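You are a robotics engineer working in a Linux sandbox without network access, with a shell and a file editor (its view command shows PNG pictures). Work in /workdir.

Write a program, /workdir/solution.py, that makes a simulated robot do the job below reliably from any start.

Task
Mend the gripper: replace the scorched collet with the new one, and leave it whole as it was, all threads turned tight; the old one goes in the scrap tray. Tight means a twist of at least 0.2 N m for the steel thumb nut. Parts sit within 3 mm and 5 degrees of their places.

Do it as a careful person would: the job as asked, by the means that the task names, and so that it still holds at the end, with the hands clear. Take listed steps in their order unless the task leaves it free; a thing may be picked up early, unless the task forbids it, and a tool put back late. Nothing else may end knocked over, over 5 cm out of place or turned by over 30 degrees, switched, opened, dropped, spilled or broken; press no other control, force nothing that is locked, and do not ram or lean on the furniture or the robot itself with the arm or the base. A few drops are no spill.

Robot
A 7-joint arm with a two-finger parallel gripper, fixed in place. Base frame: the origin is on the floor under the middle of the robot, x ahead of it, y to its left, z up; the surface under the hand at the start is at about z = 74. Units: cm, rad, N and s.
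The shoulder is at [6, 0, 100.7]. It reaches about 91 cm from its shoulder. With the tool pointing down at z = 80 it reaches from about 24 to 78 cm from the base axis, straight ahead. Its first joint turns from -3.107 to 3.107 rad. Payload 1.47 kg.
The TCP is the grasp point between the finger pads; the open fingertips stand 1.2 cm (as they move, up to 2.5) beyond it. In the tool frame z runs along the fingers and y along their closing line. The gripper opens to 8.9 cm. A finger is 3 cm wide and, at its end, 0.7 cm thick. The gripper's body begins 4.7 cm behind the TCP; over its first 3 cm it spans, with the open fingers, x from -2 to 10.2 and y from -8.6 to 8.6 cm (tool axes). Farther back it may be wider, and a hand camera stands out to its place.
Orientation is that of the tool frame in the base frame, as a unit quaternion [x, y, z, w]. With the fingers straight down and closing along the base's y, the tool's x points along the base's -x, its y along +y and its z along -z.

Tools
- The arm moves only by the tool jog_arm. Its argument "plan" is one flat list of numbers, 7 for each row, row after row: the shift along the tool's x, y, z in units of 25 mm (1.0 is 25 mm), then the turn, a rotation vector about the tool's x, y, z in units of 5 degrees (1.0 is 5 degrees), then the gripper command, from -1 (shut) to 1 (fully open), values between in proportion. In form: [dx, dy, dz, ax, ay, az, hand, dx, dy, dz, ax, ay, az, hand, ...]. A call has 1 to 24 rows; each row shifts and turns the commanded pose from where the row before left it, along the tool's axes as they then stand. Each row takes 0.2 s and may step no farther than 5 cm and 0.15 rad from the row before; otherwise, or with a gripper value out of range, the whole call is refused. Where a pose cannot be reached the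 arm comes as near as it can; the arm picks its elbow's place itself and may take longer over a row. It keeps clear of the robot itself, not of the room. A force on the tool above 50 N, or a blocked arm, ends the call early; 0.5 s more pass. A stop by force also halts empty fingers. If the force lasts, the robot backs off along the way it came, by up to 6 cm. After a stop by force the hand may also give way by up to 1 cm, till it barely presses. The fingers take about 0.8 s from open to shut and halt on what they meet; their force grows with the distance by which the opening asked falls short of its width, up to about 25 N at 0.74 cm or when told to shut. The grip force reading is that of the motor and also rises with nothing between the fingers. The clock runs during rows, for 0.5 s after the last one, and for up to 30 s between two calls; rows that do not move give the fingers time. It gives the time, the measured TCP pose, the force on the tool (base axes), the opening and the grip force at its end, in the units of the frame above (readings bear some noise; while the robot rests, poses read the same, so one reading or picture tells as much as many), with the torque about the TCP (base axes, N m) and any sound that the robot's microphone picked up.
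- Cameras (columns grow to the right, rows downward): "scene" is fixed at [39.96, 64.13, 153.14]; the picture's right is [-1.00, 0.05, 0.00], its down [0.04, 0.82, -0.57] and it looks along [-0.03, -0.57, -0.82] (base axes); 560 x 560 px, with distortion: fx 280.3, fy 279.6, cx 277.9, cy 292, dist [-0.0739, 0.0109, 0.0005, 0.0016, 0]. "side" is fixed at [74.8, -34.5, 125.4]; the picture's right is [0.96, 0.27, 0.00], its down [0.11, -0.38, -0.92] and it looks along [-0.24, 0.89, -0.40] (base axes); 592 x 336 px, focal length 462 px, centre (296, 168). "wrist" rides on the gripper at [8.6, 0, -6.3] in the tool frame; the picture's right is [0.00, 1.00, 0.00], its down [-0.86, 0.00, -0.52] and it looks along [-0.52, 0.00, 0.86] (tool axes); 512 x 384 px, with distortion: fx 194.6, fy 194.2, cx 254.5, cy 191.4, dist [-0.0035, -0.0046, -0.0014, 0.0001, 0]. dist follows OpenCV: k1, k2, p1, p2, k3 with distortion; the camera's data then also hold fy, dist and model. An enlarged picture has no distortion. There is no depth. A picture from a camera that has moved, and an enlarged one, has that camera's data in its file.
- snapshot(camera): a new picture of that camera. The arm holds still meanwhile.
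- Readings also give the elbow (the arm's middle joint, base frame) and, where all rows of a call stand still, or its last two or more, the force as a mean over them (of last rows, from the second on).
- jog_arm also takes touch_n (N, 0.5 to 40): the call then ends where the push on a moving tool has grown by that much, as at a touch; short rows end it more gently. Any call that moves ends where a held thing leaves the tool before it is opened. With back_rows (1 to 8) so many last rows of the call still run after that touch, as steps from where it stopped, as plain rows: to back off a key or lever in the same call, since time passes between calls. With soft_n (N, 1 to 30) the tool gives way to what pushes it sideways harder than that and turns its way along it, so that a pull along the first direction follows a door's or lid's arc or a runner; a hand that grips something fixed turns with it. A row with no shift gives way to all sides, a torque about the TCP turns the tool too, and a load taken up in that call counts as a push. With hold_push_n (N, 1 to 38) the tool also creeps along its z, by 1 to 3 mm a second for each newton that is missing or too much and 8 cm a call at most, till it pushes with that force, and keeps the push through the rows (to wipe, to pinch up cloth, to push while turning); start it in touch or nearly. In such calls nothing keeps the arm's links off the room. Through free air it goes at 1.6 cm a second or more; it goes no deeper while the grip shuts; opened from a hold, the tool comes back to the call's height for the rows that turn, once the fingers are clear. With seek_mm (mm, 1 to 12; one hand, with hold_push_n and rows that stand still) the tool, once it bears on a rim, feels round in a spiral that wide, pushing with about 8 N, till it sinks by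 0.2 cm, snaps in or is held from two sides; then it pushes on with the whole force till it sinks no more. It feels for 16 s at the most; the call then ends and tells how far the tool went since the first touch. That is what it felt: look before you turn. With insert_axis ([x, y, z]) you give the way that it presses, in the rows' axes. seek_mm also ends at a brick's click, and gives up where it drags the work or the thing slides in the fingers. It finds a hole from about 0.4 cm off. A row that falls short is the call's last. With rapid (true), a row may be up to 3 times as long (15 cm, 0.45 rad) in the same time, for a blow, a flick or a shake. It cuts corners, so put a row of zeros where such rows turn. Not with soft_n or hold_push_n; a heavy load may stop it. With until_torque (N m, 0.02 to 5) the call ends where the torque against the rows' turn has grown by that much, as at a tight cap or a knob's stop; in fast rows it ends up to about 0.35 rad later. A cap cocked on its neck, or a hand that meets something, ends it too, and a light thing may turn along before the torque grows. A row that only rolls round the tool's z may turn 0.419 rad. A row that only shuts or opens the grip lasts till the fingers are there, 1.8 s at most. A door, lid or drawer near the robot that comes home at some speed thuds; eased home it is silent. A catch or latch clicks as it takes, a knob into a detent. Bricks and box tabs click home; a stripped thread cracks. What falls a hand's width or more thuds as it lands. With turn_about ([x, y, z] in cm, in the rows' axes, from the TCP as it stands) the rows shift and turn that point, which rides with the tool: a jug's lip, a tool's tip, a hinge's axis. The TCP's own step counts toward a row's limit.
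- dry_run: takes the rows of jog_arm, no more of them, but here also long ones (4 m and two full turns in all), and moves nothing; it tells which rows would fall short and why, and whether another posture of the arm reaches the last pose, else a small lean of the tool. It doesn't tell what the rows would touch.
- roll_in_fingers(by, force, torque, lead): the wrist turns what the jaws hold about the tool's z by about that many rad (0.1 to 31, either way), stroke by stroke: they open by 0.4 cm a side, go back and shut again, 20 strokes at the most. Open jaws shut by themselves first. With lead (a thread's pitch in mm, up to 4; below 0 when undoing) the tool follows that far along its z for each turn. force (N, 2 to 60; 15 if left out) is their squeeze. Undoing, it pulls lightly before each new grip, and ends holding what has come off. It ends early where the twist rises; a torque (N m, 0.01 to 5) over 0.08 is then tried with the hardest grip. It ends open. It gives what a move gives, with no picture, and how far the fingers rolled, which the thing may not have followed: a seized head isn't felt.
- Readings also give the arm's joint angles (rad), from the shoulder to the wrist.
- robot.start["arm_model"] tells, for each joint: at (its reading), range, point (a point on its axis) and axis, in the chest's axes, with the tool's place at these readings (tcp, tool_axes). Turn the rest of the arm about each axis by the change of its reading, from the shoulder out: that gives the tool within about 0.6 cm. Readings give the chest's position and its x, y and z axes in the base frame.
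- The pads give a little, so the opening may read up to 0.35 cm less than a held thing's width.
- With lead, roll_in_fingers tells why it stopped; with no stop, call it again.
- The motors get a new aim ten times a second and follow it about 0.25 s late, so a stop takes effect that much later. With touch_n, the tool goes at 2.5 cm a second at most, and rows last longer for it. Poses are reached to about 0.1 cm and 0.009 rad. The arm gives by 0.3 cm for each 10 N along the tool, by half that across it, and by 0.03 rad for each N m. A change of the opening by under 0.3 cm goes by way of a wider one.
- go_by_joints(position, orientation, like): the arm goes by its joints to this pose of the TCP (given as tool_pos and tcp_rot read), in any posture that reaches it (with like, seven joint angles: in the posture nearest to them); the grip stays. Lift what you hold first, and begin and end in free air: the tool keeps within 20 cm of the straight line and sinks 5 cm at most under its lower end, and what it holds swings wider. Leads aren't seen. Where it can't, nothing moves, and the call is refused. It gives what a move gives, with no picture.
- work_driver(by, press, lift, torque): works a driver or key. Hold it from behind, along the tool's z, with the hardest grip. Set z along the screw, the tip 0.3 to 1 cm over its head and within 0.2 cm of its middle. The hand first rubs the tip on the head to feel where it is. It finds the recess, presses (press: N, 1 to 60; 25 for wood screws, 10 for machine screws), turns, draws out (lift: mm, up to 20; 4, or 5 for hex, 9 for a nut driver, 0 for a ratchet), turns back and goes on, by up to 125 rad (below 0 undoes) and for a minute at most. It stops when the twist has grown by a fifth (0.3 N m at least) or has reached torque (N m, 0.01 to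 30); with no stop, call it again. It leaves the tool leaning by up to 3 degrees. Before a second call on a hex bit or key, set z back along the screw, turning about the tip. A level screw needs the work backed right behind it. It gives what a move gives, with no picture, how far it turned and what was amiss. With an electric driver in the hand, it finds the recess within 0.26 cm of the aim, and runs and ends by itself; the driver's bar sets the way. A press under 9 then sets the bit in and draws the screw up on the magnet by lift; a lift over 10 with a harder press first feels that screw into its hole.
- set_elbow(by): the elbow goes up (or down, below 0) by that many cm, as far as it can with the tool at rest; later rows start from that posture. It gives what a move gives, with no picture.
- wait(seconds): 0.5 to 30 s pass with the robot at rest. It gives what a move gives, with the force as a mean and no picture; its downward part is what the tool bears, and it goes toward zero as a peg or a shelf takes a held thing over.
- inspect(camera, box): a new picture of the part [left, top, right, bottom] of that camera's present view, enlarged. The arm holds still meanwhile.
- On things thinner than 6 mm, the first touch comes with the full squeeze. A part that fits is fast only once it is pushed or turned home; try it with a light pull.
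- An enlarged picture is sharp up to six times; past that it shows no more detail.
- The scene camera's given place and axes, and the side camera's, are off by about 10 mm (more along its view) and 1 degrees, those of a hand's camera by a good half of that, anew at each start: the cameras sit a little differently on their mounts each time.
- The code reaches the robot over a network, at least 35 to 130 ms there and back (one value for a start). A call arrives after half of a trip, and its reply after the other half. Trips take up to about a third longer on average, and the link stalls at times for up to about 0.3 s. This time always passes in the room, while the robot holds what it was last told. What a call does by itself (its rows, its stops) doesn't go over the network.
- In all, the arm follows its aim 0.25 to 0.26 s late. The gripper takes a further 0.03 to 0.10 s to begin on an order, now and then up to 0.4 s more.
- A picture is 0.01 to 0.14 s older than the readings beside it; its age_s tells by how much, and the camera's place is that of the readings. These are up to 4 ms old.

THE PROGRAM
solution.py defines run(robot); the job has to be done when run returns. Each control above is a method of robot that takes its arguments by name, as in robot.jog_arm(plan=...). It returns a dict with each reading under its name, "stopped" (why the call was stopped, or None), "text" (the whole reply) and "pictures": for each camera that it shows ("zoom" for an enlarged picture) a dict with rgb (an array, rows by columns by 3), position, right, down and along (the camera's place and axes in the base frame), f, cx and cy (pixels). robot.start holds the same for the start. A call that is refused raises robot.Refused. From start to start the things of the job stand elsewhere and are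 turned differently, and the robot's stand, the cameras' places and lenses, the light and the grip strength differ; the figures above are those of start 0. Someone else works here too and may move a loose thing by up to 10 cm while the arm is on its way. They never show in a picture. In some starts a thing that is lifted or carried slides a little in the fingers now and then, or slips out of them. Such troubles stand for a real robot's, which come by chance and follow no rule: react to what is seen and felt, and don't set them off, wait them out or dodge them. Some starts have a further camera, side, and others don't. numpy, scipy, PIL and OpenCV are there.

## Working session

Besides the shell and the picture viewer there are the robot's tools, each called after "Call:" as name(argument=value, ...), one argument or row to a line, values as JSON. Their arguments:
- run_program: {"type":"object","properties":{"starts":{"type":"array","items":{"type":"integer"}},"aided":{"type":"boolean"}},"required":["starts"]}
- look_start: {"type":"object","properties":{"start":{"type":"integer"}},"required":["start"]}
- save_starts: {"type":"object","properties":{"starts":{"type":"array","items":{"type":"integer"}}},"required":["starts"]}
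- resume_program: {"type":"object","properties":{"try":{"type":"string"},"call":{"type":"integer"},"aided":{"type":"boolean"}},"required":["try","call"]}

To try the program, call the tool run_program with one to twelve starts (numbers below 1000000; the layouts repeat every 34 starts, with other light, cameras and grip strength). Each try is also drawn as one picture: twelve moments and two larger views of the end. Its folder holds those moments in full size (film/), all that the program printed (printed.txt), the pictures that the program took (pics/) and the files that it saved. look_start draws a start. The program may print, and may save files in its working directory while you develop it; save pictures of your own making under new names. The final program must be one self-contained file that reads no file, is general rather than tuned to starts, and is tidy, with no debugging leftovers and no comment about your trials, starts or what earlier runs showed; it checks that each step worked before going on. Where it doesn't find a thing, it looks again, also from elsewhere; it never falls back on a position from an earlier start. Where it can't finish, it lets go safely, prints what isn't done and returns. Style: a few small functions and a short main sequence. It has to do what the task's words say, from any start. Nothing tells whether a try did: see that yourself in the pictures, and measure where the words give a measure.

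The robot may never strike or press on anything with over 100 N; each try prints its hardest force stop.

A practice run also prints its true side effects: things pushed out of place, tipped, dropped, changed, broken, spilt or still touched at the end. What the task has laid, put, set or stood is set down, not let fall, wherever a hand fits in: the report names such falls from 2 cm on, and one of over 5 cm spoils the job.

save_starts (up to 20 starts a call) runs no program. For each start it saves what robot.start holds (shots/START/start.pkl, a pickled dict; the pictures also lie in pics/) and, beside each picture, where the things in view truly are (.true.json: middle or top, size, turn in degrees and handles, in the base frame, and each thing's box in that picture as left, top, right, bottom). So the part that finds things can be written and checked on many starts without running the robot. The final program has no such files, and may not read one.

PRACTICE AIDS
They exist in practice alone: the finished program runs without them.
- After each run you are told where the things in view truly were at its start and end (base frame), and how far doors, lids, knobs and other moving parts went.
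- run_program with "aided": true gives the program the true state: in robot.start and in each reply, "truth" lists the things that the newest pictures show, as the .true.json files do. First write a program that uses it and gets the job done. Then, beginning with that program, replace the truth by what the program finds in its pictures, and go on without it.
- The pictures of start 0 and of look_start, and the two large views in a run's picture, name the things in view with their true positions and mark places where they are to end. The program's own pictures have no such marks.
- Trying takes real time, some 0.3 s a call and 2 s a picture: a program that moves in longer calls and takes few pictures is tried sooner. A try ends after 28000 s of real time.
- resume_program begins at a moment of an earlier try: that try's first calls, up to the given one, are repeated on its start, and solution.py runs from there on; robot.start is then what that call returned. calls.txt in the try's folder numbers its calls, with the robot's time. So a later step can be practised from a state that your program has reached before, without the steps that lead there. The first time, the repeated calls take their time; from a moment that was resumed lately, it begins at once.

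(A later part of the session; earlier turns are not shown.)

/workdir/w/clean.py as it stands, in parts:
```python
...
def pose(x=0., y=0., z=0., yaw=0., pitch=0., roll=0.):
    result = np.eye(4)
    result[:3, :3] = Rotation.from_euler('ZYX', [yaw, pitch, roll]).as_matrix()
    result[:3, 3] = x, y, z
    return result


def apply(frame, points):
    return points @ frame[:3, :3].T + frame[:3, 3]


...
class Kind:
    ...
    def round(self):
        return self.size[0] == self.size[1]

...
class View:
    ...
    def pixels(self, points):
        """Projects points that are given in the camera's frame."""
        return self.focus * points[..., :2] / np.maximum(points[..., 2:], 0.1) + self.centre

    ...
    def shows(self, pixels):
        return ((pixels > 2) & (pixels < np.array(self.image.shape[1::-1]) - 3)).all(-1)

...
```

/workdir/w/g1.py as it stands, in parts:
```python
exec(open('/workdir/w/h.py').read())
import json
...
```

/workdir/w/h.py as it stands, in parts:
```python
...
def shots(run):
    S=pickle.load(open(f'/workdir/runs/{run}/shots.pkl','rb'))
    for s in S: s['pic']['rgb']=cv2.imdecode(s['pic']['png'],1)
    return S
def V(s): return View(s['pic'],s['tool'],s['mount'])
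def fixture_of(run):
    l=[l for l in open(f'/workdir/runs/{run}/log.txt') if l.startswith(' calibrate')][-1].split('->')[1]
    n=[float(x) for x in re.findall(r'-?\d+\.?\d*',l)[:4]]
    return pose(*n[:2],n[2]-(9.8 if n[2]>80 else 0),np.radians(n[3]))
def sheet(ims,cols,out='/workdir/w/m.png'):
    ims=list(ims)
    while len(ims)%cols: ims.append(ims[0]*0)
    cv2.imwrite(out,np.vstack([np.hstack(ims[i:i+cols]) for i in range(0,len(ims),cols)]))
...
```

View /workdir/w/m.png

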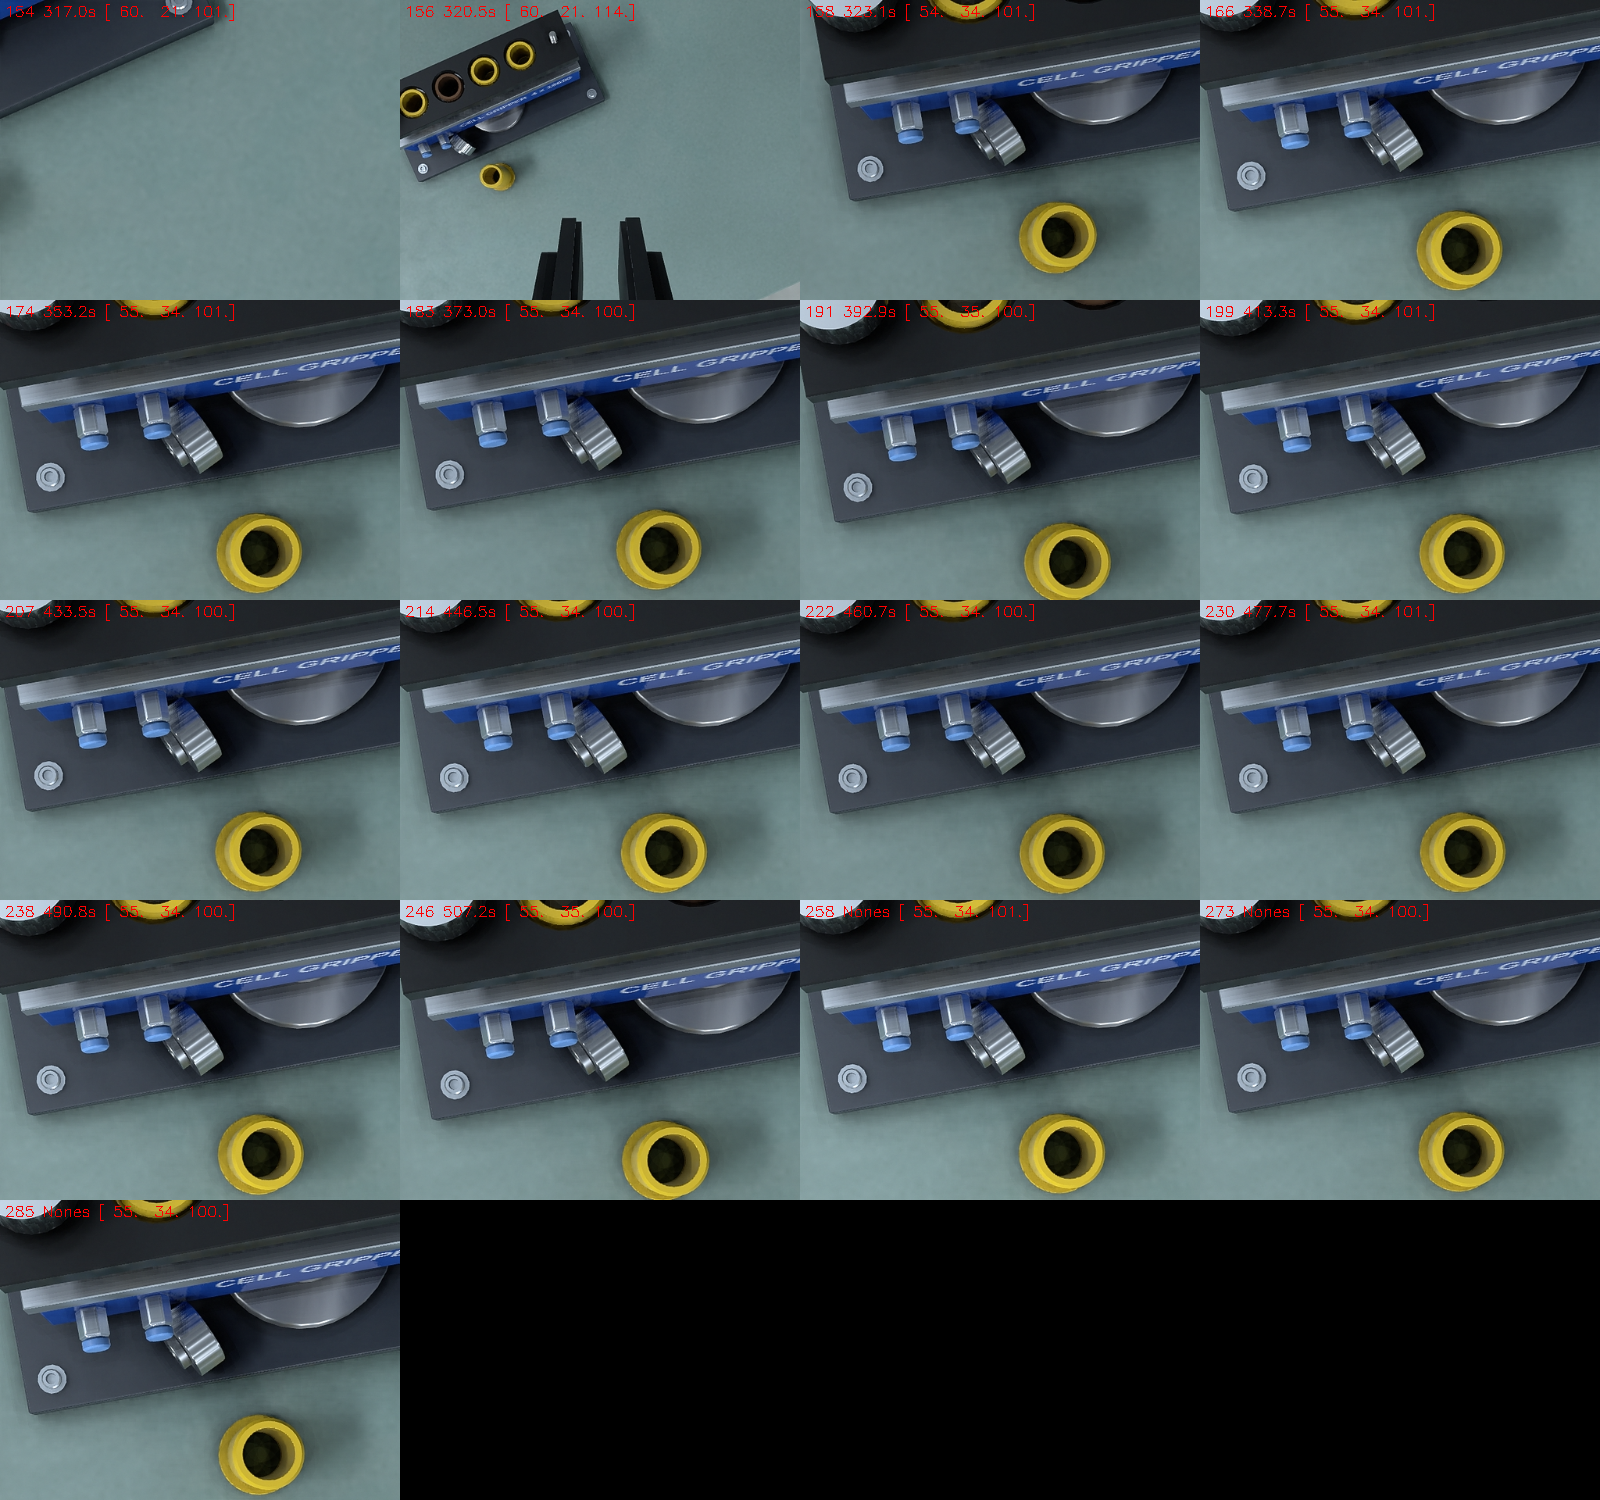

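```bash
cd /workdir && cat w/slips.py; cat w/x3.py; cat w/g2.py; for r in 023 024 025 026 027 028 029 030 031; do echo == $r; python3 w/slips.py $r 2>&1 | cut -c1-200 | head -40; done
```

```text
import glob,re,sys
for r in sorted(glob.glob('/workdir/runs/'+sys.argv[1]+'_*')):
    try: L=open(r+'/log.txt').read().split('\n')
    except: continue
    carry=''
    for i,l in enumerate(L):
        if l.startswith('CARRY') and 'RAISED' not in l: carry=l.split(' ',2)[2]
        if l.startswith('RECOVER') and 'RAISED' not in l:
            why=[x for x in L[i-4:i] if 'RAISED' in x]
            if not why or 'empty' not in why[-1]: continue
            pos=[x for x in L[i-12:i] if x.startswith('     .')][-2:]
            tr=next((x for x in L[i:i+60] if 'recognise' in x),'')
            print(r[-11:].strip('/s'),carry,'|',why[0].split()[0],' -> '.join(re.search(r'\[[^\]]*\]',p).group(0) for p in pos),'|',tr[tr.find('ERR') if 'ERR' in tr else tr.find('truth'):][:110])

# ---- injected drops
import random
_I = dict(job=None, left=None, near=False, last=None, rnd=None)
_take0 = Job.take
def _take3(self, part):
    _I['job'] = self
    if _I['rnd'] is None: _I['rnd'] = random.Random(int(abs(self.arm.mount).sum() * 1e6) + SEED)
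    rnd = _I['rnd']; u = rnd.random()
    _I['left'] = None
    if _I['last'] is not part and u < P:
        _I['near'] = u < P * NEAR
        _I['left'] = rnd.uniform(3, 16 if part.place is part.home else 22) if _I['near'] else rnd.uniform(2, 45)
    return _take0(self, part)
Job.take = _take3
_follow0 = Arm.follow
def _follow3(self, path, **stops):
    job = _I['job']
    if job and job.held and self.opening == 0 and _I['left'] is not None and 'until_torque' not in stops:
        for k, (a, b) in enumerate(zip([self.aim] + path, path)):
            if not _I['near'] or beside(b[:3, 3], job.fixture, STRIPPER.size) < 8.5:
                d = norm((a - b)[:3, 3])
                if d > 0.18: _I['left'] -= d
            if _I['left'] < 0:
                _I['left'] = None; _I['last'] = job.held
                path = [within_reach(t) for t in path[:k + 1]]
                if len(path) > 12:
                    if not _follow0(self, path[:-12], **stops): return False
                    path = path[-12:]
                steps = [inv(a) @ b for a, b in zip([self.aim] + path, path)]
                rows = [[*s[:3, 3] / 2.5, *Rotation.from_matrix(s[:3, :3]).as_rotvec(degrees=True) / 5, -1] for s in steps]
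                wide = 2 * (job.held.kind.size[1] + 1) / OPEN - 1
                for r in rows[-2:]: r[6] = wide
                rows += [[0] * 6 + [wide]] * 3 + [[0] * 6 + [-1]] * 5
                log('INJECT', _p(job.held), 'local', (inv(job.fixture) @ path[-1] @ job.grip)[:3, 3])
                self.note(self.robot.jog_arm(plan=np.ravel(rows).round(5).tolist()))
                log('INJECT failed, width', self.width)
                return True
    return _follow0(self, path, **stops)
Arm.follow = _follow3
Job.tighten_nuts = lambda self: None
Job.tighten_nuts.__name__ = 'tighten_nuts'
SEED, P, NEAR = 1, 0.45, 0.7
exec(open('/workdir/w/g1.py').read().split("if __name__")[0])
j=mkjob()
S=FALLEN[2]; LC=FALLEN[3]
cases=[(NUT,1.35,0),(FALLEN[1],1.35,0),(NUT_ON_EDGE,.73,np.pi),(NUT_ON_EDGE,.73,0),(NUT_ON_EDGE,1.35,np.pi/2),(SPACER,.8,0),(S,1,0),(S,.8,np.pi/2),(NEW_COLLET,1.65,0),(LC,2,0),(LC,2,np.pi),(LC,1.5,np.pi/2)]
for name,fr,size in (('tray',at_height(j.tray.place,74),(13,10)),('base',j.fixture,(23,10.4))):
  for kind,d,yaw in cases:
    out=[]
    for k in range(4):
        w=fr@pose(yaw=k*np.pi/2)@pose(size[k%2]/2+d,0.5,kind.size[2],yaw)
        part=Part(kind,w); j.parts=[part]
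        g=max(j.grasps(part),key=lambda t:j.room(t,part))
        out.append('p%5.2f off%4.1f clr%5.2f rch%5.1f'%(polar(g)[4],apart(g,w),clear(j,g,part),reach_left(g)))
    print(name,kind.name[:9].ljust(9),kind.size,round(yaw,1),'\t',' | '.join(out))
== 023
023_start1 stripper plate park | HAUL [ 60.52 -15.01  89.28] -> [ 52.47 -15.09  89.15] | truth [([49.7, -14.5, 74.4], -80.0, 0)] (0.3s)
023_start1 spacer park | HAUL [ 60.38 -23.8   89.65] -> [ 50.45 -23.76  89.62] | truth [([60.5, -6.2, 82.0], -90.0, 0), ([53.4, -25.3, 74.7], -179.0, 90)] (0.0s)
023_start24 thumb nut park | HAUL [50.69 41.93 89.8 ] -> [45.1  36.33 89.67] | truth [([40.1, 31.4, 74.7], -65.0, 180), ([40.4, 20.6, 74.7], -137.0, 0)] (0.0s)
023_start25 spacer park | HAUL [59.96 25.97 82.07] -> [54.82 34.03 82.19] | ERR [ 0.03 -0.04  0.04] yaw -70.0 tilt 0 (0.0s)
023_start25 spacer park | HAUL [54.23 45.48 89.74] -> [48.42 39.68 89.48] | truth [([39.0, 49.6, 75.0], -12.0, 0)] (0.0s)
023_start25 scorched collet scrap | HAUL [59.29 40.56 89.33] -> [57.92 39.03 89.36] | truth [([62.7, 18.7, 75.5], -60.0, 96)] (0.1s)
023_start25 keeper plate seat | HAUL [27.4  50.74 82.47] -> [50.47 35.54 82.28] | ERR [ 2.59 -2.47  0.03] yaw -44.0 tilt 0 (0.2s)
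023_start27 thumb nut park | HAUL [ 60.53 -28.89  89.82] -> [ 52.38 -29.12  89.74] | truth [([60.5, -11.2, 84.5], -90.0, 0), ([55.9, -29.0, 75.7], -61.0, 0)] (0.0s)
023_start29 thumb nut park | HAUL [63.14 36.54 89.72] -> [61.81 35.06 89.75] | truth [([50.7, 49.0, 84.5], -45.0, 0), ([62.9, 36.3, 85.3], -11.0, 33)] (0.0s)
023_start30 thumb nut park | HAUL [56.09 29.38 89.6 ] -> [56.13 29.49 81.27] | truth [([50.7, 49.0, 84.5], -45.0, 0), ([56.1, 29.5, 74.7], -40.0, 0)] (0.0s)
023_start30 stripper plate park | HAUL [49.83 35.8  82.39] -> [46.63 39.18 82.3 ] | truth [([49.8, 35.8, 74.4], -43.0, 0)] (0.4s)
023_start30 spacer park | HAUL [63.21 36.61 89.88] -> [56.08 29.55 89.83] | truth [([50.7, 49.0, 82.0], -45.0, 0), ([57.9, 31.2, 75.0], -46.0, 0)] (0.0s)
023_start30 keeper plate seat | HAUL [67.29  4.57 82.21] -> [58.46 25.68 82.26] | truth [([60.6, 22.4, 74.4], -45.0, 0)] (0.3s)
023_start30 spacer seat | HAUL [43.66 41.86 82.17] -> [43.61 41.88 87.2 ] | ERR [-0.07  0.02  0.03] yaw -44.0 tilt 0 (0.0s)
023_start30 stripper plate seat | HAUL [20.19 53.7  82.31] -> [44.9  40.83 82.41] | truth [([42.0, 43.6, 74.4], -44.0, 0)] (0.3s)
023_start30 thumb nut seat | HAUL [56.02 29.64 89.68] -> [58.83 32.36 89.64] | truth [([50.7, 49.0, 84.6], 132.0, 0), ([56.9, 30.5, 74.7], -138.0, 0)] (0.0s)
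023_start31 thumb nut park | HAUL [63.08 29.38 89.96] -> [55.85 22.49 89.93] | truth [([50.7, 41.9, 84.5], -45.0, 0), ([58.0, 24.2, 74.7], 8.0, 0)] (0.0s)
023_start31 thumb nut park | TAKE [39.74 43.98 86.56] -> [39.74 43.98 86.56] | truth [([50.7, 41.9, 84.5], -45.0, 0), ([16.0, 44.9, 74.7], 37.0, 0)] (0.0s)
023_start31 thumb nut park | TAKE [48.32 40.7  87.92] -> [48.3  40.7  87.94] | truth [([50.7, 41.9, 84.5], -45.0, 0), ([16.0, 44.9, 74.7], 37.0, 0)] (0.0s)
023_start32 thumb nut park | UNSCREW [70.18 22.42 87.33] -> [70.18 22.44 88.29] | ERR [ 0.12  0.04 -0.55] yaw -10.0 tilt 0 (0.0s)
023_start32 thumb nut park | HAUL [50.58 27.95 89.68] -> [50.61 27.65 82.18] | truth [([50.5, 28.2, 74.7], 24.0, 0), ([29.4, 44.3, 74.7], -103.0, 0)] (0.0s)
023_start32 spacer seat | HAUL [50.87 27.56 89.73] -> [52.33 28.98 89.77] | truth [([47.6, 32.9, 75.0], 16.0, 180)] (0.0s)
023_start32 stripper plate seat | HAUL [56.95 21.27 89.18] -> [64.07 28.36 89.19] | ERR [ 8.68 10.64  9.01] yaw -37.0 tilt 180 (0.2s)
023_start32 thumb nut seat | HAUL [51.33 15.79 82.07] -> [50.99 24.51 82.21] | truth [([42.3, 12.3, 75.4], -120.0, 90), ([29.4, 44.3, 74.7], -103.0, 0)] (0.0s)
023_start33 thumb nut park | HAUL [70.18 22.53 89.76] -> [67.47 19.48 89.85] | truth [([57.8, 34.9, 84.5], -45.0, 0), ([56.4, 15.7, 74.7], -96.0, 180)] (0.0s)
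023_start5 thumb nut park | HAUL [ 60.51 -18.81  89.73] -> [ 56.54 -18.97  89.59] | truth [([60.5, -1.2, 84.5], -90.0, 0), ([40.0, -26.8, 75.4], -63.0, 90)] (0.0s)
023_start6 spacer park | FEEL [63.15 36.59 83.93] -> [63.01 36.75 87.61] | ERR [ 0.02 -0.04  0.05] yaw -47.0 tilt 0 (0.0s)
023_start6 keeper plate park | HAUL [56.95 42.77 89.21] -> [54.09 40.08 89.02] | ERR [-0.03 -0.01  0.04] yaw -45.0 tilt 0 (0.3s)
023_start6 new collet seat | HAUL [63.61 47.77 91.11] -> [63.38 40.25 90.93] | ERR [-10.05  -9.22   1.55] yaw -31.0 tilt 96 (0.0s)
023_start7 thumb nut park | HAUL [ 52.93 -23.16  84.75] -> [ 51.1  -39.34  84.54] | truth [([51.8, -37.1, 74.7], 167.0, 0), ([66.2, 15.6, 74.7], -149.0, 0)] (0.0s)
023_start7 spacer park | HAUL [ 50.48 -28.87  89.66] -> [ 50.48 -28.66  87.33] | ERR [-0.09  0.04 -0.01] yaw -91.0 tilt 0 (0.0s)
023_start7 scorched collet scrap | HAUL [ 60.48 -18.15  89.05] -> [ 56.33 -18.24  89.03] | truth [([42.5, -23.4, 75.4], 61.0, 96)] (0.0s)
023_start7 thumb nut seat | HAUL [ 51.27 -39.39  84.7 ] -> [ 52.8  -23.27  84.45] | truth [([48.2, -23.7, 74.7], -116.0, 180), ([66.2, 15.6, 74.7], -149.0, 0)] (0.0s)
023_start7 thumb nut seat | TAKE [ 49.88 -42.53  76.92] -> [ 49.88 -42.53  76.94] | ERR [ 0.04 -0.07  0.02] yaw -34.0 tilt 180 (0.0s)
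023_start7 thumb nut seat | TAKE [ 49.71 -42.8   77.3 ] -> [ 49.8  -42.83  77.47] | ERR [ 0.05 -0.08  0.02] yaw -34.0 tilt 180 (0.0s)
023_start7 thumb nut seat | TAKE [ 49.42 -42.6   77.02] -> [ 49.42 -42.6   77.04] | ERR [ 0.03 -0.07  0.02] yaw -34.0 tilt 180 (0.0s)
023_start7 thumb nut seat | TAKE [ 49.32 -42.88  76.81] -> [ 49.32 -42.88  76.82] | ERR [ 0.   -0.07  0.02] yaw -34.0 tilt 180 (0.0s)
023_start7 thumb nut seat | TAKE [ 49.19 -42.96  76.9 ] -> [ 49.18 -42.97  76.92] | ERR [0.02 0.02 0.02] yaw -34.0 tilt 180 (0.0s)
023_start7 thumb nut seat | TAKE [ 49.06 -42.77  76.96] -> [ 49.06 -42.77  76.97] | ERR [0.05 0.   0.02] yaw -34.0 tilt 180 (0.0s)
023_start7 thumb nut seat | TAKE [ 49.09 -42.6   77.43] -> [ 49.11 -42.62  77.43] | ERR [0.06 0.01 0.02] yaw -34.0 tilt 180 (0.0s)
== 024
024_start1 thumb nut park | HAUL [ 60.59 -23.75  89.78] -> [ 52.52 -23.91  89.8 ] | truth [([60.5, -6.2, 84.5], -90.0, 0), ([26.4, -26.1, 75.3], -92.0, 94)] (0.0s)
024_start24 thumb nut park | HAUL [63.08 29.48 89.71] -> [60.27 26.45 89.74] | truth [([50.7, 41.9, 84.5], -45.0, 0), ([62.1, 28.4, 85.2], -41.0, 90)] (0.0s)
024_start25 thumb nut park | HAUL [66.66 32.93 89.79] -> [62.39 28.57 89.87] | truth [([54.2, 45.5, 84.5], -45.0, 0), ([65.2, 31.4, 84.6], -38.0, 0)] (0.0s)
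024_start25 thumb nut park | HAUL [47.27 38.3  89.89] -> [47.27 38.4  87.72] | truth [([51.0, 37.0, 74.7], -65.0, 180), ([43.8, 24.1, 74.7], -70.0, 0)] (0.0s)
024_start25 spacer park | FEEL [54.16 45.43 84.03] -> [54.35 45.37 86.64] | ERR [ 0.04 -0.06  0.05] yaw -53.0 tilt 0 (0.0s)
024_start25 new collet seat | HAUL [77.38 27.65 91.21] -> [60.77 36.47 91.38] | ERR [13.43 27.95  6.35] yaw -144.0 tilt 96 (0.0s)
024_start27 spacer park | HAUL [ 50.66 -11.06  82.11] -> [56.61 15.48 82.18] | truth [([56.4, 9.0, 75.0], -102.0, 0), ([48.0, -45.5, 75.0], -47.0, 0)] (0.0s)
024_start27 keeper plate park | FEEL [ 60.45 -19.95  82.78] -> [ 60.39 -19.96  86.4 ] | ERR [ 0.02 -0.02  0.01] yaw -90.0 tilt 0 (0.2s)
024_start27 spacer seat | HAUL [56.61 15.43 82.22] -> [51.61 -9.28 82.25] | truth [([46.3, -1.7, 74.7], 19.0, 90), ([48.0, -45.5, 75.0], -47.0, 0)] (0.0s)
024_start27 spacer seat | HAUL [ 50.56 -28.8   82.2 ] -> [ 50.47 -28.72  85.96] | ERR [-0.01  0.02  0.01] yaw -90.0 tilt 0 (0.0s)
024_start27 stripper plate seat | HAUL [ 50.44 -20.06  89.09] -> [ 58.44 -20.07  89.12] | ERR [6.53 0.49 8.41] yaw -91.0 tilt 14 (0.2s)
024_start30 stripper plate park | HAUL [56.96 42.84 89.31] -> [52.74 38.59 89.22] | truth [([50.8, 36.8, 75.0], -58.0, 173)] (0.3s)
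024_start31 thumb nut park | HAUL [63.14 29.55 89.68] -> [60.46 26.48 89.7 ] | truth [([50.7, 41.9, 84.5], -45.0, 0), ([161.8, -224.8, 1.4], 121.0, 90)] (0.0s)
024_start32 thumb nut park | HAUL [70.33 22.31 89.62] -> [66.11 17.96 89.68] | truth [([57.8, 34.9, 84.5], -45.0, 0), ([64.2, 15.7, 74.7], -77.0, 180)] (0.0s)
024_start32 thumb nut park | FEEL [63.64 15.06 77.09] -> [63.75 15.06 80.22] | ERR [-0.03 -0.02  0.01] yaw -78.0 tilt 180 (0.0s)
024_start33 thumb nut park | HAUL [70.17 22.49 89.82] -> [67.53 19.51 89.82] | ERR [ 0.15  0.03 -0.57] yaw -3.0 tilt 0 (0.0s)
024_start33 thumb nut park | HAUL [50.72 27.87 89.8 ] -> [50.71 27.81 85.55] | truth [([50.7, 27.9, 74.7], -4.0, 0), ([47.1, 13.7, 74.7], -141.0, 0)] (0.0s)
024_start33 stripper plate park | HAUL [64.12 28.62 89.44] -> [59.87 24.24 89.27] | truth [([58.6, 22.4, 76.4], -46.0, 90)] (0.3s)
024_start5 thumb nut park | HAUL [ 60.45 -18.83  89.83] -> [ 50.52 -18.78  89.82] | truth [([60.5, -1.2, 84.5], -90.0, 0), ([53.3, -19.0, 74.7], -38.0, 0)] (0.0s)
024_start5 thumb nut park | HAUL [60.49 -1.18 89.72] -> [58.41 -1.16 89.67] | truth [([34.2, -6.4, 74.7], -157.0, 180), ([37.8, 25.5, 74.7], -24.0, 0)] (0.0s)
024_start5 stripper plate park | FEEL [ 60.5  -10.04  85.5 ] -> [ 60.51 -10.09  89.19] | truth [] (0.2s)
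024_start5 spacer park | HAUL [ 60.49 -18.79  89.59] -> [ 56.43 -18.95  89.6 ] | truth [] (0.0s)
024_start5 new collet seat | HAUL [ 74.17 -20.97  82.78] -> [70.26  4.08 82.89] | truth [] (0.0s)
024_start5 keeper plate seat | FEEL [ 41.51 -45.43  76.41] -> [ 41.49 -45.49  78.75] | truth [] (0.2s)
024_start5 spacer seat | HAUL [39.12 15.11 82.21] -> [40.52 13.85 82.2 ] | truth [] (0.0s)
024_start6 thumb nut park | HAUL [63.21 36.51 89.82] -> [60.54 33.67 89.77] | truth [([50.7, 49.0, 84.5], -45.0, 0), ([60.8, 33.8, 75.7], -5.0, 0)] (0.0s)
024_start6 spacer park | FEEL [63.06 36.54 85.05] -> [63.13 36.55 85.52] | ERR [-0.01  0.03  0.02] yaw -37.0 tilt 0 (0.0s)
024_start6 scorched collet scrap | FEEL [55.69 44.09 84.48] -> [55.64 44.23 88.99] | ERR [-0.02 -0.04  0.02] yaw -45.0 tilt 0 (0.0s)
024_start6 new collet seat | HAUL [63.61 47.54 82.78] -> [63.69 47.34 91.14] | truth [([65.6, 53.8, 75.4], -97.0, 96)] (0.0s)
024_start7 stripper plate park | HAUL [ 60.3  -19.89  89.29] -> [ 50.37 -20.09  89.33] | truth [([54.6, -19.7, 75.2], -87.0, 161)] (0.3s)
== 025
025_start1 thumb nut park | HAUL [60.46 -6.12 89.68] -> [54.5  -6.26 89.83] | truth [([44.2, -6.4, 74.7], -108.0, 180), ([37.4, -29.4, 74.7], 145.0, 0)] (0.0s)
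025_start1 stripper plate park | HAUL [ 60.44 -15.01  89.6 ] -> [ 50.46 -15.02  89.6 ] | ERR [ 0.08  0.02 -0.03] yaw -85.0 tilt 0 (0.3s)
025_start1 spacer park | FEEL [60.46 -6.17 83.88] -> [60.49 -6.23 87.02] | ERR [-0.01  0.01 -0.01] yaw -88.0 tilt 0 (0.0s)
025_start1 keeper plate park | HAUL [ 60.45 -14.89  89.32] -> [ 52.41 -14.96  89.35] | ERR [ 0.04  0.03 -0.02] yaw -83.0 tilt 180 (0.3s)
025_start1 new collet seat | HAUL [ 70.89 -11.    82.1 ] -> [ 71.07 -11.12  89.02] | ERR [ 0.02  0.   -0.02] yaw 119.0 tilt 0 (0.1s)
025_start1 keeper plate seat | HAUL [ 44.21 -46.48  82.14] -> [ 51.1  -21.    82.27] | ERR [ 0.03  0.   -0.02] yaw -90.0 tilt 180 (0.3s)
025_start1 spacer seat | HAUL [41.44 -6.02 82.17] -> [ 50.44 -23.75  82.28] | truth [([60.5, -6.2, 82.0], -89.0, 0), ([48.4, -22.0, 74.7], -57.0, 90)] (0.0s)
025_start1 stripper plate seat | HAUL [ 50.63 -14.76  82.34] -> [ 50.6  -14.76  84.78] | ERR [ 0.05  0.05 -0.03] yaw -90.0 tilt 0 (0.3s)
025_start24 stripper plate park | HAUL [56.91 35.68 89.15] -> [52.86 31.4  89.06] | truth [([47.3, 21.9, 74.4], -85.0, 0)] (0.3s)
025_start24 spacer park | HAUL [56.11 22.3  89.62] -> [56.01 22.47 82.15] | ERR [ 0.02 -0.08  0.  ] yaw -46.0 tilt 0 (0.0s)
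025_start24 spacer park | HAUL [50.68 41.89 89.6 ] -> [49.23 40.5  89.52] | ERR [-0.01 -0.05 -0.  ] yaw -17.0 tilt 0 (0.0s)
025_start24 keeper plate seat | HAUL [49.81 28.59 82.16] -> [49.83 28.53 84.57] | ERR [-0.02  0.   -0.01] yaw -45.0 tilt 0 (0.3s)
025_start24 spacer seat | HAUL [43.57 34.7  89.73] -> [47.94 39.   89.82] | truth [([45.4, 37.0, 75.0], -22.0, 0), ([66.6, 12.6, 75.0], 43.0, 0)] (0.0s)
025_start24 spacer seat | HAUL [56.11 22.28 89.83] -> [60.5  26.46 89.81] | truth [([58.5, 24.9, 75.0], -56.0, 0)] (0.0s)
025_start25 thumb nut park | HAUL [66.61 33.01 89.72] -> [62.47 28.75 90.  ] | truth [([54.2, 45.5, 84.5], -45.0, 0), ([59.8, 26.3, 74.7], -53.0, 180)] (0.0s)
025_start25 thumb nut park | HAUL [54.22 45.5  89.79] -> [48.54 39.83 89.76] | truth [([44.3, 35.1, 74.7], 67.0, 180), ([43.9, 24.1, 74.7], 134.0, 0)] (0.0s)
025_start25 spacer park | HAUL [66.67 33.05 89.86] -> [63.85 30.   89.87] | truth [([64.1, 26.8, 74.7], 113.0, 90)] (0.0s)
025_start25 spacer park | TAKE [25.82 36.24 76.91] -> [25.82 36.25 76.91] | truth [([31.3, 37.5, 75.0], -7.0, 0)] (0.0s)
025_start25 keeper plate park | HAUL [60.43 39.41 89.29] -> [54.72 33.51 89.18] | ERR [-0.    0.09  0.02] yaw -45.0 tilt 0 (0.3s)
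025_start25 new collet seat | HAUL [77.55 27.97 91.36] -> [65.26 39.35 91.25] | truth [([84.2, 41.4, 75.5], -26.0, 96)] (0.0s)
025_start25 new collet seat | TAKE [80.28 40.3  78.17] -> [80.26 40.3  78.21] | ERR [-3.28 -0.9   0.63] yaw 74.0 tilt 96 (0.0s)
025_start25 keeper plate seat | HAUL [23.14 52.54 81.96] -> [47.07 39.1  82.27] | ERR [ 2.56 -2.49  0.02] yaw -45.0 tilt 0 (0.3s)
025_start25 spacer seat | HAUL [46.95 38.15 89.65] -> [52.69 43.85 89.85] | truth [([25.8, 36.3, 75.0], -8.0, 0)] (0.0s)
025_start25 spacer seat | HAUL [35.45 36.3  82.26] -> [59.73 26.15 82.38] | truth [([56.9, 28.5, 75.0], 41.0, 0)] (0.0s)
025_start25 stripper plate seat | HAUL [53.31 32.19 82.38] -> [53.53 32.17 84.74] | ERR [-0.08  0.08  0.01] yaw -45.0 tilt 0 (0.3s)
025_start25 thumb nut seat | HAUL [59.61 25.96 89.86] -> [61.11 27.25 89.85] | truth [([54.2, 45.5, 84.6], -137.0, 0), ([66.7, 18.6, 74.7], -69.0, 0)] (0.0s)
025_start27 stripper plate park | HAUL [ 60.52 -20.02  89.28] -> [ 54.46 -20.29  89.1 ] | truth [([43.6, -22.2, 74.4], -110.0, 0)] (0.3s)
025_start27 scorched collet scrap | HAUL [ 60.53 -18.2   89.45] -> [ 56.5  -18.26  89.46] | truth [([36.2, -16.1, 76.1], -73.0, 90)] (0.1s)
025_start29 new collet seat | TAKE [18.41 43.9  77.74] -> [18.41 43.9  77.75] | truth [([14.9, 51.8, 76.0], 87.0, 0)] (0.0s)
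025_start29 keeper plate seat | HAUL [66.3   9.09 82.08] -> [52.95 32.46 82.38] | ERR [-2.51  2.45  0.02] yaw -44.0 tilt 0 (0.3s)
025_start30 thumb nut park | HAUL [56.11 29.5  89.66] -> [56.17 29.46 85.55] | truth [([50.7, 49.0, 84.5], -45.0, 0), ([51.1, 29.2, 74.7], -131.0, 180)] (0.0s)
025_start30 spacer park | HAUL [63.12 36.58 89.63] -> [61.79 35.11 89.58] | truth [([50.7, 49.0, 82.0], -45.0, 0)] (0.0s)
025_start30 new collet seat | HAUL [48.62 36.89 82.07] -> [48.6  36.89 84.42] | ERR [ 0.04 -0.04 -0.01] yaw -150.0 tilt 0 (0.0s)
025_start30 keeper plate seat | HAUL [49.86 35.74 82.24] -> [49.84 35.65 84.48] | ERR [-0.03  0.05 -0.01] yaw -45.0 tilt 0 (0.3s)
025_start30 spacer seat | HAUL [43.67 41.94 82.24] -> [43.64 41.96 84.14] | ERR [-0.06 -0.   -0.  ] yaw -44.0 tilt 0 (0.0s)
025_start31 stripper plate park | HAUL [56.94 35.65 89.53] -> [49.69 28.58 89.51] | ERR [0.01 0.09 0.02] yaw -43.0 tilt 0 (0.3s)
025_start31 spacer park | FEEL [50.75 41.91 85.48] -> [50.63 41.97 89.97] | ERR [0.02 0.03 0.03] yaw -13.0 tilt 0 (0.0s)
025_start31 new collet seat | HAUL [40.88 38.15 82.32] -> [43.25 36.06 82.57] | truth [([39.5, 39.7, 75.5], -135.0, 96)] (0.0s)
025_start31 thumb nut seat | HAUL [43.61 35.03 81.48] -> [43.56 34.94 87.66] | truth [([33.7, 42.6, 74.7], -13.0, 0), ([16.8, 45.7, 74.7], -91.0, 0)] (0.0s)
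025_start32 thumb nut park | HAUL [70.1  22.47 89.78] -> [65.87 18.06 89.73] | truth [([57.8, 34.9, 84.5], -45.0, 0), ([53.1, 3.1, 74.7], 62.0, 0)] (0.0s)
== 026
26_start103 spacer seat | HAUL [ 50.54 -23.6   89.81] -> [ 60.39 -23.84  89.54] | truth [([60.6, -6.2, 82.0], -90.0, 0)] (0.0s)
26_start103 spacer seat | TAKE [ 60.4  -23.71  83.8 ] -> [ 60.5  -23.73  83.79] | truth [([60.6, -6.2, 82.0], -90.0, 0)] (0.0s)
26_start103 spacer seat | TAKE [ 60.47 -23.68  83.68] -> [ 60.51 -23.69  83.7 ] | truth [([60.6, -6.2, 82.0], -90.0, 0)] (0.0s)
26_start103 spacer seat | TAKE [ 60.53 -23.66  83.76] -> [ 60.52 -23.74  83.85] | truth [([60.6, -6.2, 82.0], -90.0, 0)] (0.0s)
26_start103 spacer seat | TAKE [ 60.55 -23.78  83.71] -> [ 60.5  -23.78  83.79] | truth [([60.6, -6.2, 82.0], -90.0, 0)] (0.0s)
26_start103 spacer seat | TAKE [ 60.56 -23.75  83.76] -> [ 60.52 -23.81  83.76] | truth [([60.6, -6.2, 82.0], -90.0, 0)] (0.0s)
26_start103 spacer seat | TAKE [ 60.58 -23.7   83.8 ] -> [ 60.5  -23.7   83.77] | truth [([60.6, -6.2, 82.0], -90.0, 0)] (0.0s)
26_start103 spacer seat | TAKE [ 60.4  -23.83  83.81] -> [ 60.51 -23.72  83.83] | truth [([60.6, -6.2, 82.0], -90.0, 0)] (0.0s)
26_start103 spacer seat | TAKE [ 60.42 -23.84  83.71] -> [ 60.47 -23.81  83.81] | truth [([60.6, -6.2, 82.0], -90.0, 0)] (0.0s)
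26_start103 spacer seat | TAKE [ 60.34 -23.91  83.72] -> [ 60.51 -23.9   83.71] | truth [([60.6, -6.2, 82.0], -90.0, 0)] (0.0s)
26_start104 spacer seat | TAKE [39.81 34.68 76.8 ] -> [39.81 34.66 76.8 ] | truth [([57.7, 34.9, 82.0], -45.0, 0), ([41.8, 28.4, 75.0], -155.0, 0)] (0.0s)
26_start109 thumb nut seat | TAKE [ 50.06 -43.5   76.7 ] -> [ 50.06 -43.5   76.7 ] | truth [([60.5, -11.2, 84.6], -178.0, 0), ([44.9, -39.5, 74.7], 158.0, 0)] (0.0s)
26_start110 spacer park | HAUL [ 50.43 -21.26  89.82] -> [ 50.44 -21.29  82.21] | truth [([43.5, -32.0, 75.0], -40.0, 0)] (0.0s)
26_start110 keeper plate park | HAUL [ 50.57 -30.07  81.17] -> [ 49.38 -28.61  81.31] | truth [] (0.3s)
26_start110 spacer seat | HAUL [ 31.96 -32.01  82.25] -> [ 43.26 -26.86  82.16] | truth [([41.9, -36.2, 74.7], -131.0, 90), ([43.5, -32.0, 75.0], -40.0, 0)] (0.0s)
26_start112 spacer seat | TAKE [51.24 14.5  76.87] -> [51.25 14.5  76.88] | truth [([49.7, 7.9, 75.0], 18.0, 0), ([26.5, 35.9, 75.0], -120.0, 0)] (0.0s)
26_start113 new collet seat | TAKE [22.39 33.49 77.67] -> [22.39 33.48 77.67] | truth [([29.7, 40.2, 76.0], 28.0, 0)] (0.0s)
== 027
== 028
28_start183 new collet seat | TAKE [ 71.13 -37.83  78.3 ] -> [ 71.13 -37.84  78.31] | truth [([77.6, -44.9, 76.0], -167.0, 0)] (0.0s)
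28_start183 keeper plate seat | HAUL [ 41.51 -50.43  82.15] -> [ 48.1  -37.6   82.31] | truth [([43.7, -46.9, 74.4], -90.0, 0)] (0.3s)
28_start183 spacer seat | FEEL [ 33.84 -34.43  76.79] -> [ 33.99 -34.39  81.32] | ERR [-0.11  0.16  0.01] yaw -79.0 tilt 0 (0.0s)
28_start185 thumb nut seat | HAUL [48.08 19.76 81.74] -> [47.79 27.68 81.75] | ERR [-0.04 -0.03  0.09] yaw 114.0 tilt 180 (0.0s)
28_start185 thumb nut seat | FEEL [47.81 29.26 76.95] -> [47.67 29.2  80.66] | ERR [-0.15 -0.08  0.09] yaw 115.0 tilt 180 (0.0s)
28_start187 thumb nut park | HAUL [ 50.3  -23.94  81.89] -> [ 37.65 -29.47  82.04] | truth [([60.5, -6.2, 84.5], -90.0, 0), ([38.0, -29.3, 74.7], 128.0, 0)] (0.0s)
28_start187 thumb nut park | HAUL [ 37.94 -16.92  81.15] -> [ 37.96 -16.92  81.16] | truth [([38.0, -16.9, 74.7], 138.0, 0), ([37.4, -29.5, 74.7], 125.0, 0)] (0.0s)
28_start187 thumb nut park | TAKE [ 38.07 -16.97  76.55] -> [ 38.07 -16.97  76.55] | truth [([43.3, -16.5, 74.7], 138.0, 0), ([37.4, -29.5, 74.7], 125.0, 0)] (0.0s)
28_start188 new collet seat | HAUL [83.84 23.01 84.45] -> [61.14 45.17 84.37] | truth [([70.1, 38.4, 76.0], 174.0, 0)] (0.0s)
28_start188 spacer seat | HAUL [50.78  8.42 82.29] -> [47.1  31.32 82.33] | truth [([48.3, 28.5, 75.0], -82.0, 0), ([25.1, 32.0, 75.0], -120.0, 0)] (0.0s)
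28_start189 thumb nut park | HAUL [16.24 60.5  89.76] -> [16.34 50.49 89.77] | truth [([12.6, 67.7, 74.7], -44.0, 0), ([-10.6, 47.9, 74.7], -59.0, 0)] (0.0s)
28_start189 spacer park | HAUL [16.21 60.44 89.65] -> [16.25 50.4  89.6 ] | truth [([-1.4, 48.0, 75.0], -81.0, 0)] (0.0s)
28_start192 stripper plate park | HAUL [56.96 28.6  82.11] -> [33.95 33.9  82.15] | ERR [ 0.02  0.02 -0.  ] yaw -45.0 tilt 0 (0.2s)
28_start192 spacer seat | HAUL [48.41 24.39 82.26] -> [61.79 22.7  82.28] | truth [([56.4, 22.2, 74.7], 12.0, 90)] (0.0s)
28_start192 stripper plate seat | FEEL [33.86 33.79 76.4 ] -> [33.93 33.81 80.97] | ERR [-0.02 -0.02 -0.  ] yaw -43.0 tilt 0 (0.2s)
28_start193 keeper plate park | HAUL [ 50.51 -20.16  82.22] -> [ 46.18 -39.79  82.14] | truth [([49.6, -30.4, 74.4], -90.0, 0)] (0.3s)
28_start193 thumb nut seat | TAKE [ 35.34 -31.95  76.82] -> [ 35.36 -31.96  76.72] | truth [([60.5, -11.2, 84.6], -180.0, 0), ([37.0, -25.4, 74.7], 119.0, 0)] (0.0s)
== 029
== 030
== 031
31_start191 spacer park | HAUL [38.84 50.47 82.19] -> [12.91 47.23 82.05] | truth [([21.2, 60.5, 82.0], 0.0, 0), ([22.2, 50.0, 75.0], 16.0, 0)] (0.0s)
31_start191 keeper plate park | HAUL [29.94 50.56 82.09] -> [ 2.32 50.51 82.  ] | truth [([12.2, 52.4, 74.4], 0.0, 0)] (0.3s)
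31_start191 keeper plate seat | FEEL [-5.67 47.56 76.46] -> [-5.69 47.48 81.11] | ERR [-0.06  0.06  0.01] yaw 0.0 tilt 0 (0.2s)
31_start191 thumb nut seat | HAUL [38.73 50.32 89.49] -> [38.73 51.59 89.41] | truth [([21.2, 60.5, 84.6], -87.0, 0), ([44.5, 50.3, 74.7], 33.0, 0)] (0.0s)
31_start228 spacer seat | HAUL [21.61 34.13 82.07] -> [42.05 31.36 82.21] | truth [([50.7, 42.0, 82.0], -45.0, 0)] (0.0s)
31_start228 thumb nut seat | FEEL [30.38 29.79 76.76] -> [30.47 29.79 81.05] | truth [([34.1, 26.8, 74.7], 5.0, 180), ([39.8, 20.8, 74.7], -162.0, 0)] (0.0s)
31_start229 thumb nut park | HAUL [54.25 45.47 89.72] -> [47.17 38.42 89.69] | truth [([48.7, 40.3, 74.7], -16.0, 0), ([49.1, 18.1, 74.7], -150.0, 0)] (0.0s)
31_start234 spacer seat | TAKE [26.04 36.9  76.77] -> [26.04 36.9  76.78] | truth [([31.6, 30.1, 75.0], -130.0, 0)] (0.0s)
31_start235 keeper plate seat | FEEL [67.94 -2.82 76.34] -> [67.92 -2.81 79.58] | ERR [ 0.02 -0.02  0.04] yaw -45.0 tilt 0 (0.2s)
31_start305 keeper plate park | HAUL [56.89 21.62 89.4 ] -> [56.78 21.43 82.85] | ERR [ 0.02 -0.05 -0.01] yaw -45.0 tilt 0 (0.2s)
31_start305 thumb nut seat | HAUL [48.05 11.6  82.2 ] -> [49.21 16.26 82.09] | truth [([48.8, 13.2, 74.7], -170.0, 0), ([37.1, 23.7, 74.7], -127.0, 0)] (0.0s)
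```

```bash
cd /workdir && cat w/g1.py; cat > w/f1.py <<'E'
exec(open('/workdir/w/h.py').read())
run='036_start19'; S=shots(run); F=fixture_of(run)
ims=[]
pts=np.array([(x,y,z) for x in (-7.8,-6) for y in (-2.4,-3,-3.5,-4) for z in (4.5,)])
c=F@pose(-6.5,-3,4.5)
for i,s in enumerate(S):
    v=V(s); p=v.pixels((inv(v.camera)@c)[None,:3,3]); e=(inv(c)@v.camera)[:3,3]
    sc=v.focus/norm(e)
    if v.shows(p)[0] and e[1]<-1 and sc>14 and 40<p[0,0]<470 and 40<p[0,1]<340:
        k=60/sc
        M=np.array([[k,0,200-k*p[0,0]],[0,k,200-k*p[0,1]]])
        im=cv2.warpAffine(s['pic']['rgb'][...,::-1].copy(),M,(400,400),flags=cv2.INTER_CUBIC)
        for q in v.pixels(apply(inv(v.camera)@F,pts)): cv2.circle(im,tuple(int(a) for a in M@[*q,1]),2,(0,0,255),-1)
        cv2.putText(im,f'{i} {e.round()}',(3,14),0,.5,(0,255,255),1); ims.append((e[1]/e[2],im))
ims=[im for _,im in sorted(ims,key=itemgetter(0))]
print(len(ims)); sheet(ims[:5]+ims[-3:],4)
E
python3 w/f1.py
```

```text
exec(open('/workdir/w/h.py').read())
import json
class B:
    def crowding(s,p): return 0
def mkjob():
    j=Job.__new__(Job); j.fixture=pose(64,28.6,74,np.radians(-45)); j.bench=B(); j.tried=[]
    j.tray=Part(TRAY,pose(45.3,42.8,77,np.radians(-82))); j.parts=[]
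    return j
def view(n,r='033_start422'):
    f='/workdir/runs/%s/pics/%03d_zoom'%(r,n); p=json.load(open(f+'.json')); p['rgb']=cv2.imread(f+'.png')[...,::-1]
    c=np.eye(4); c[:3]=np.transpose([p[k] for k in ('right','down','along','position')]); return View(p,c,np.eye(4))
def clear(j,t,part): return min(gap(apply(t,hand_outline(opening_for(part.kind))),*b).min() for b in j.boxes(part))
if __name__=='__main__':
    j=mkjob()
    for n in (187,274,285):
        print([ (k.size,round(s,2),p[:3,3],round(np.degrees(heading(p)))) for k in attitudes(NUT) for s,p in [recognise(view(n),k,pose(45.2,35.3,74+k.size[2]))]])
    part=Part(NUT_ON_EDGE,j.tray.place@pose(6.5+0.73,-1,1.35-3,np.pi)); j.parts=[part]
    for k in range(5):
        t0=time.time(); g=max(j.grasps(part),key=lambda t:j.room(t,part))
        print((inv(part.place)@g)[:3,3],polar(g)[3:5],round(j.room(g,part),2),'clear',round(clear(j,g,part),2),round(time.time()-t0,1)); j.tried.append(g)
3
```

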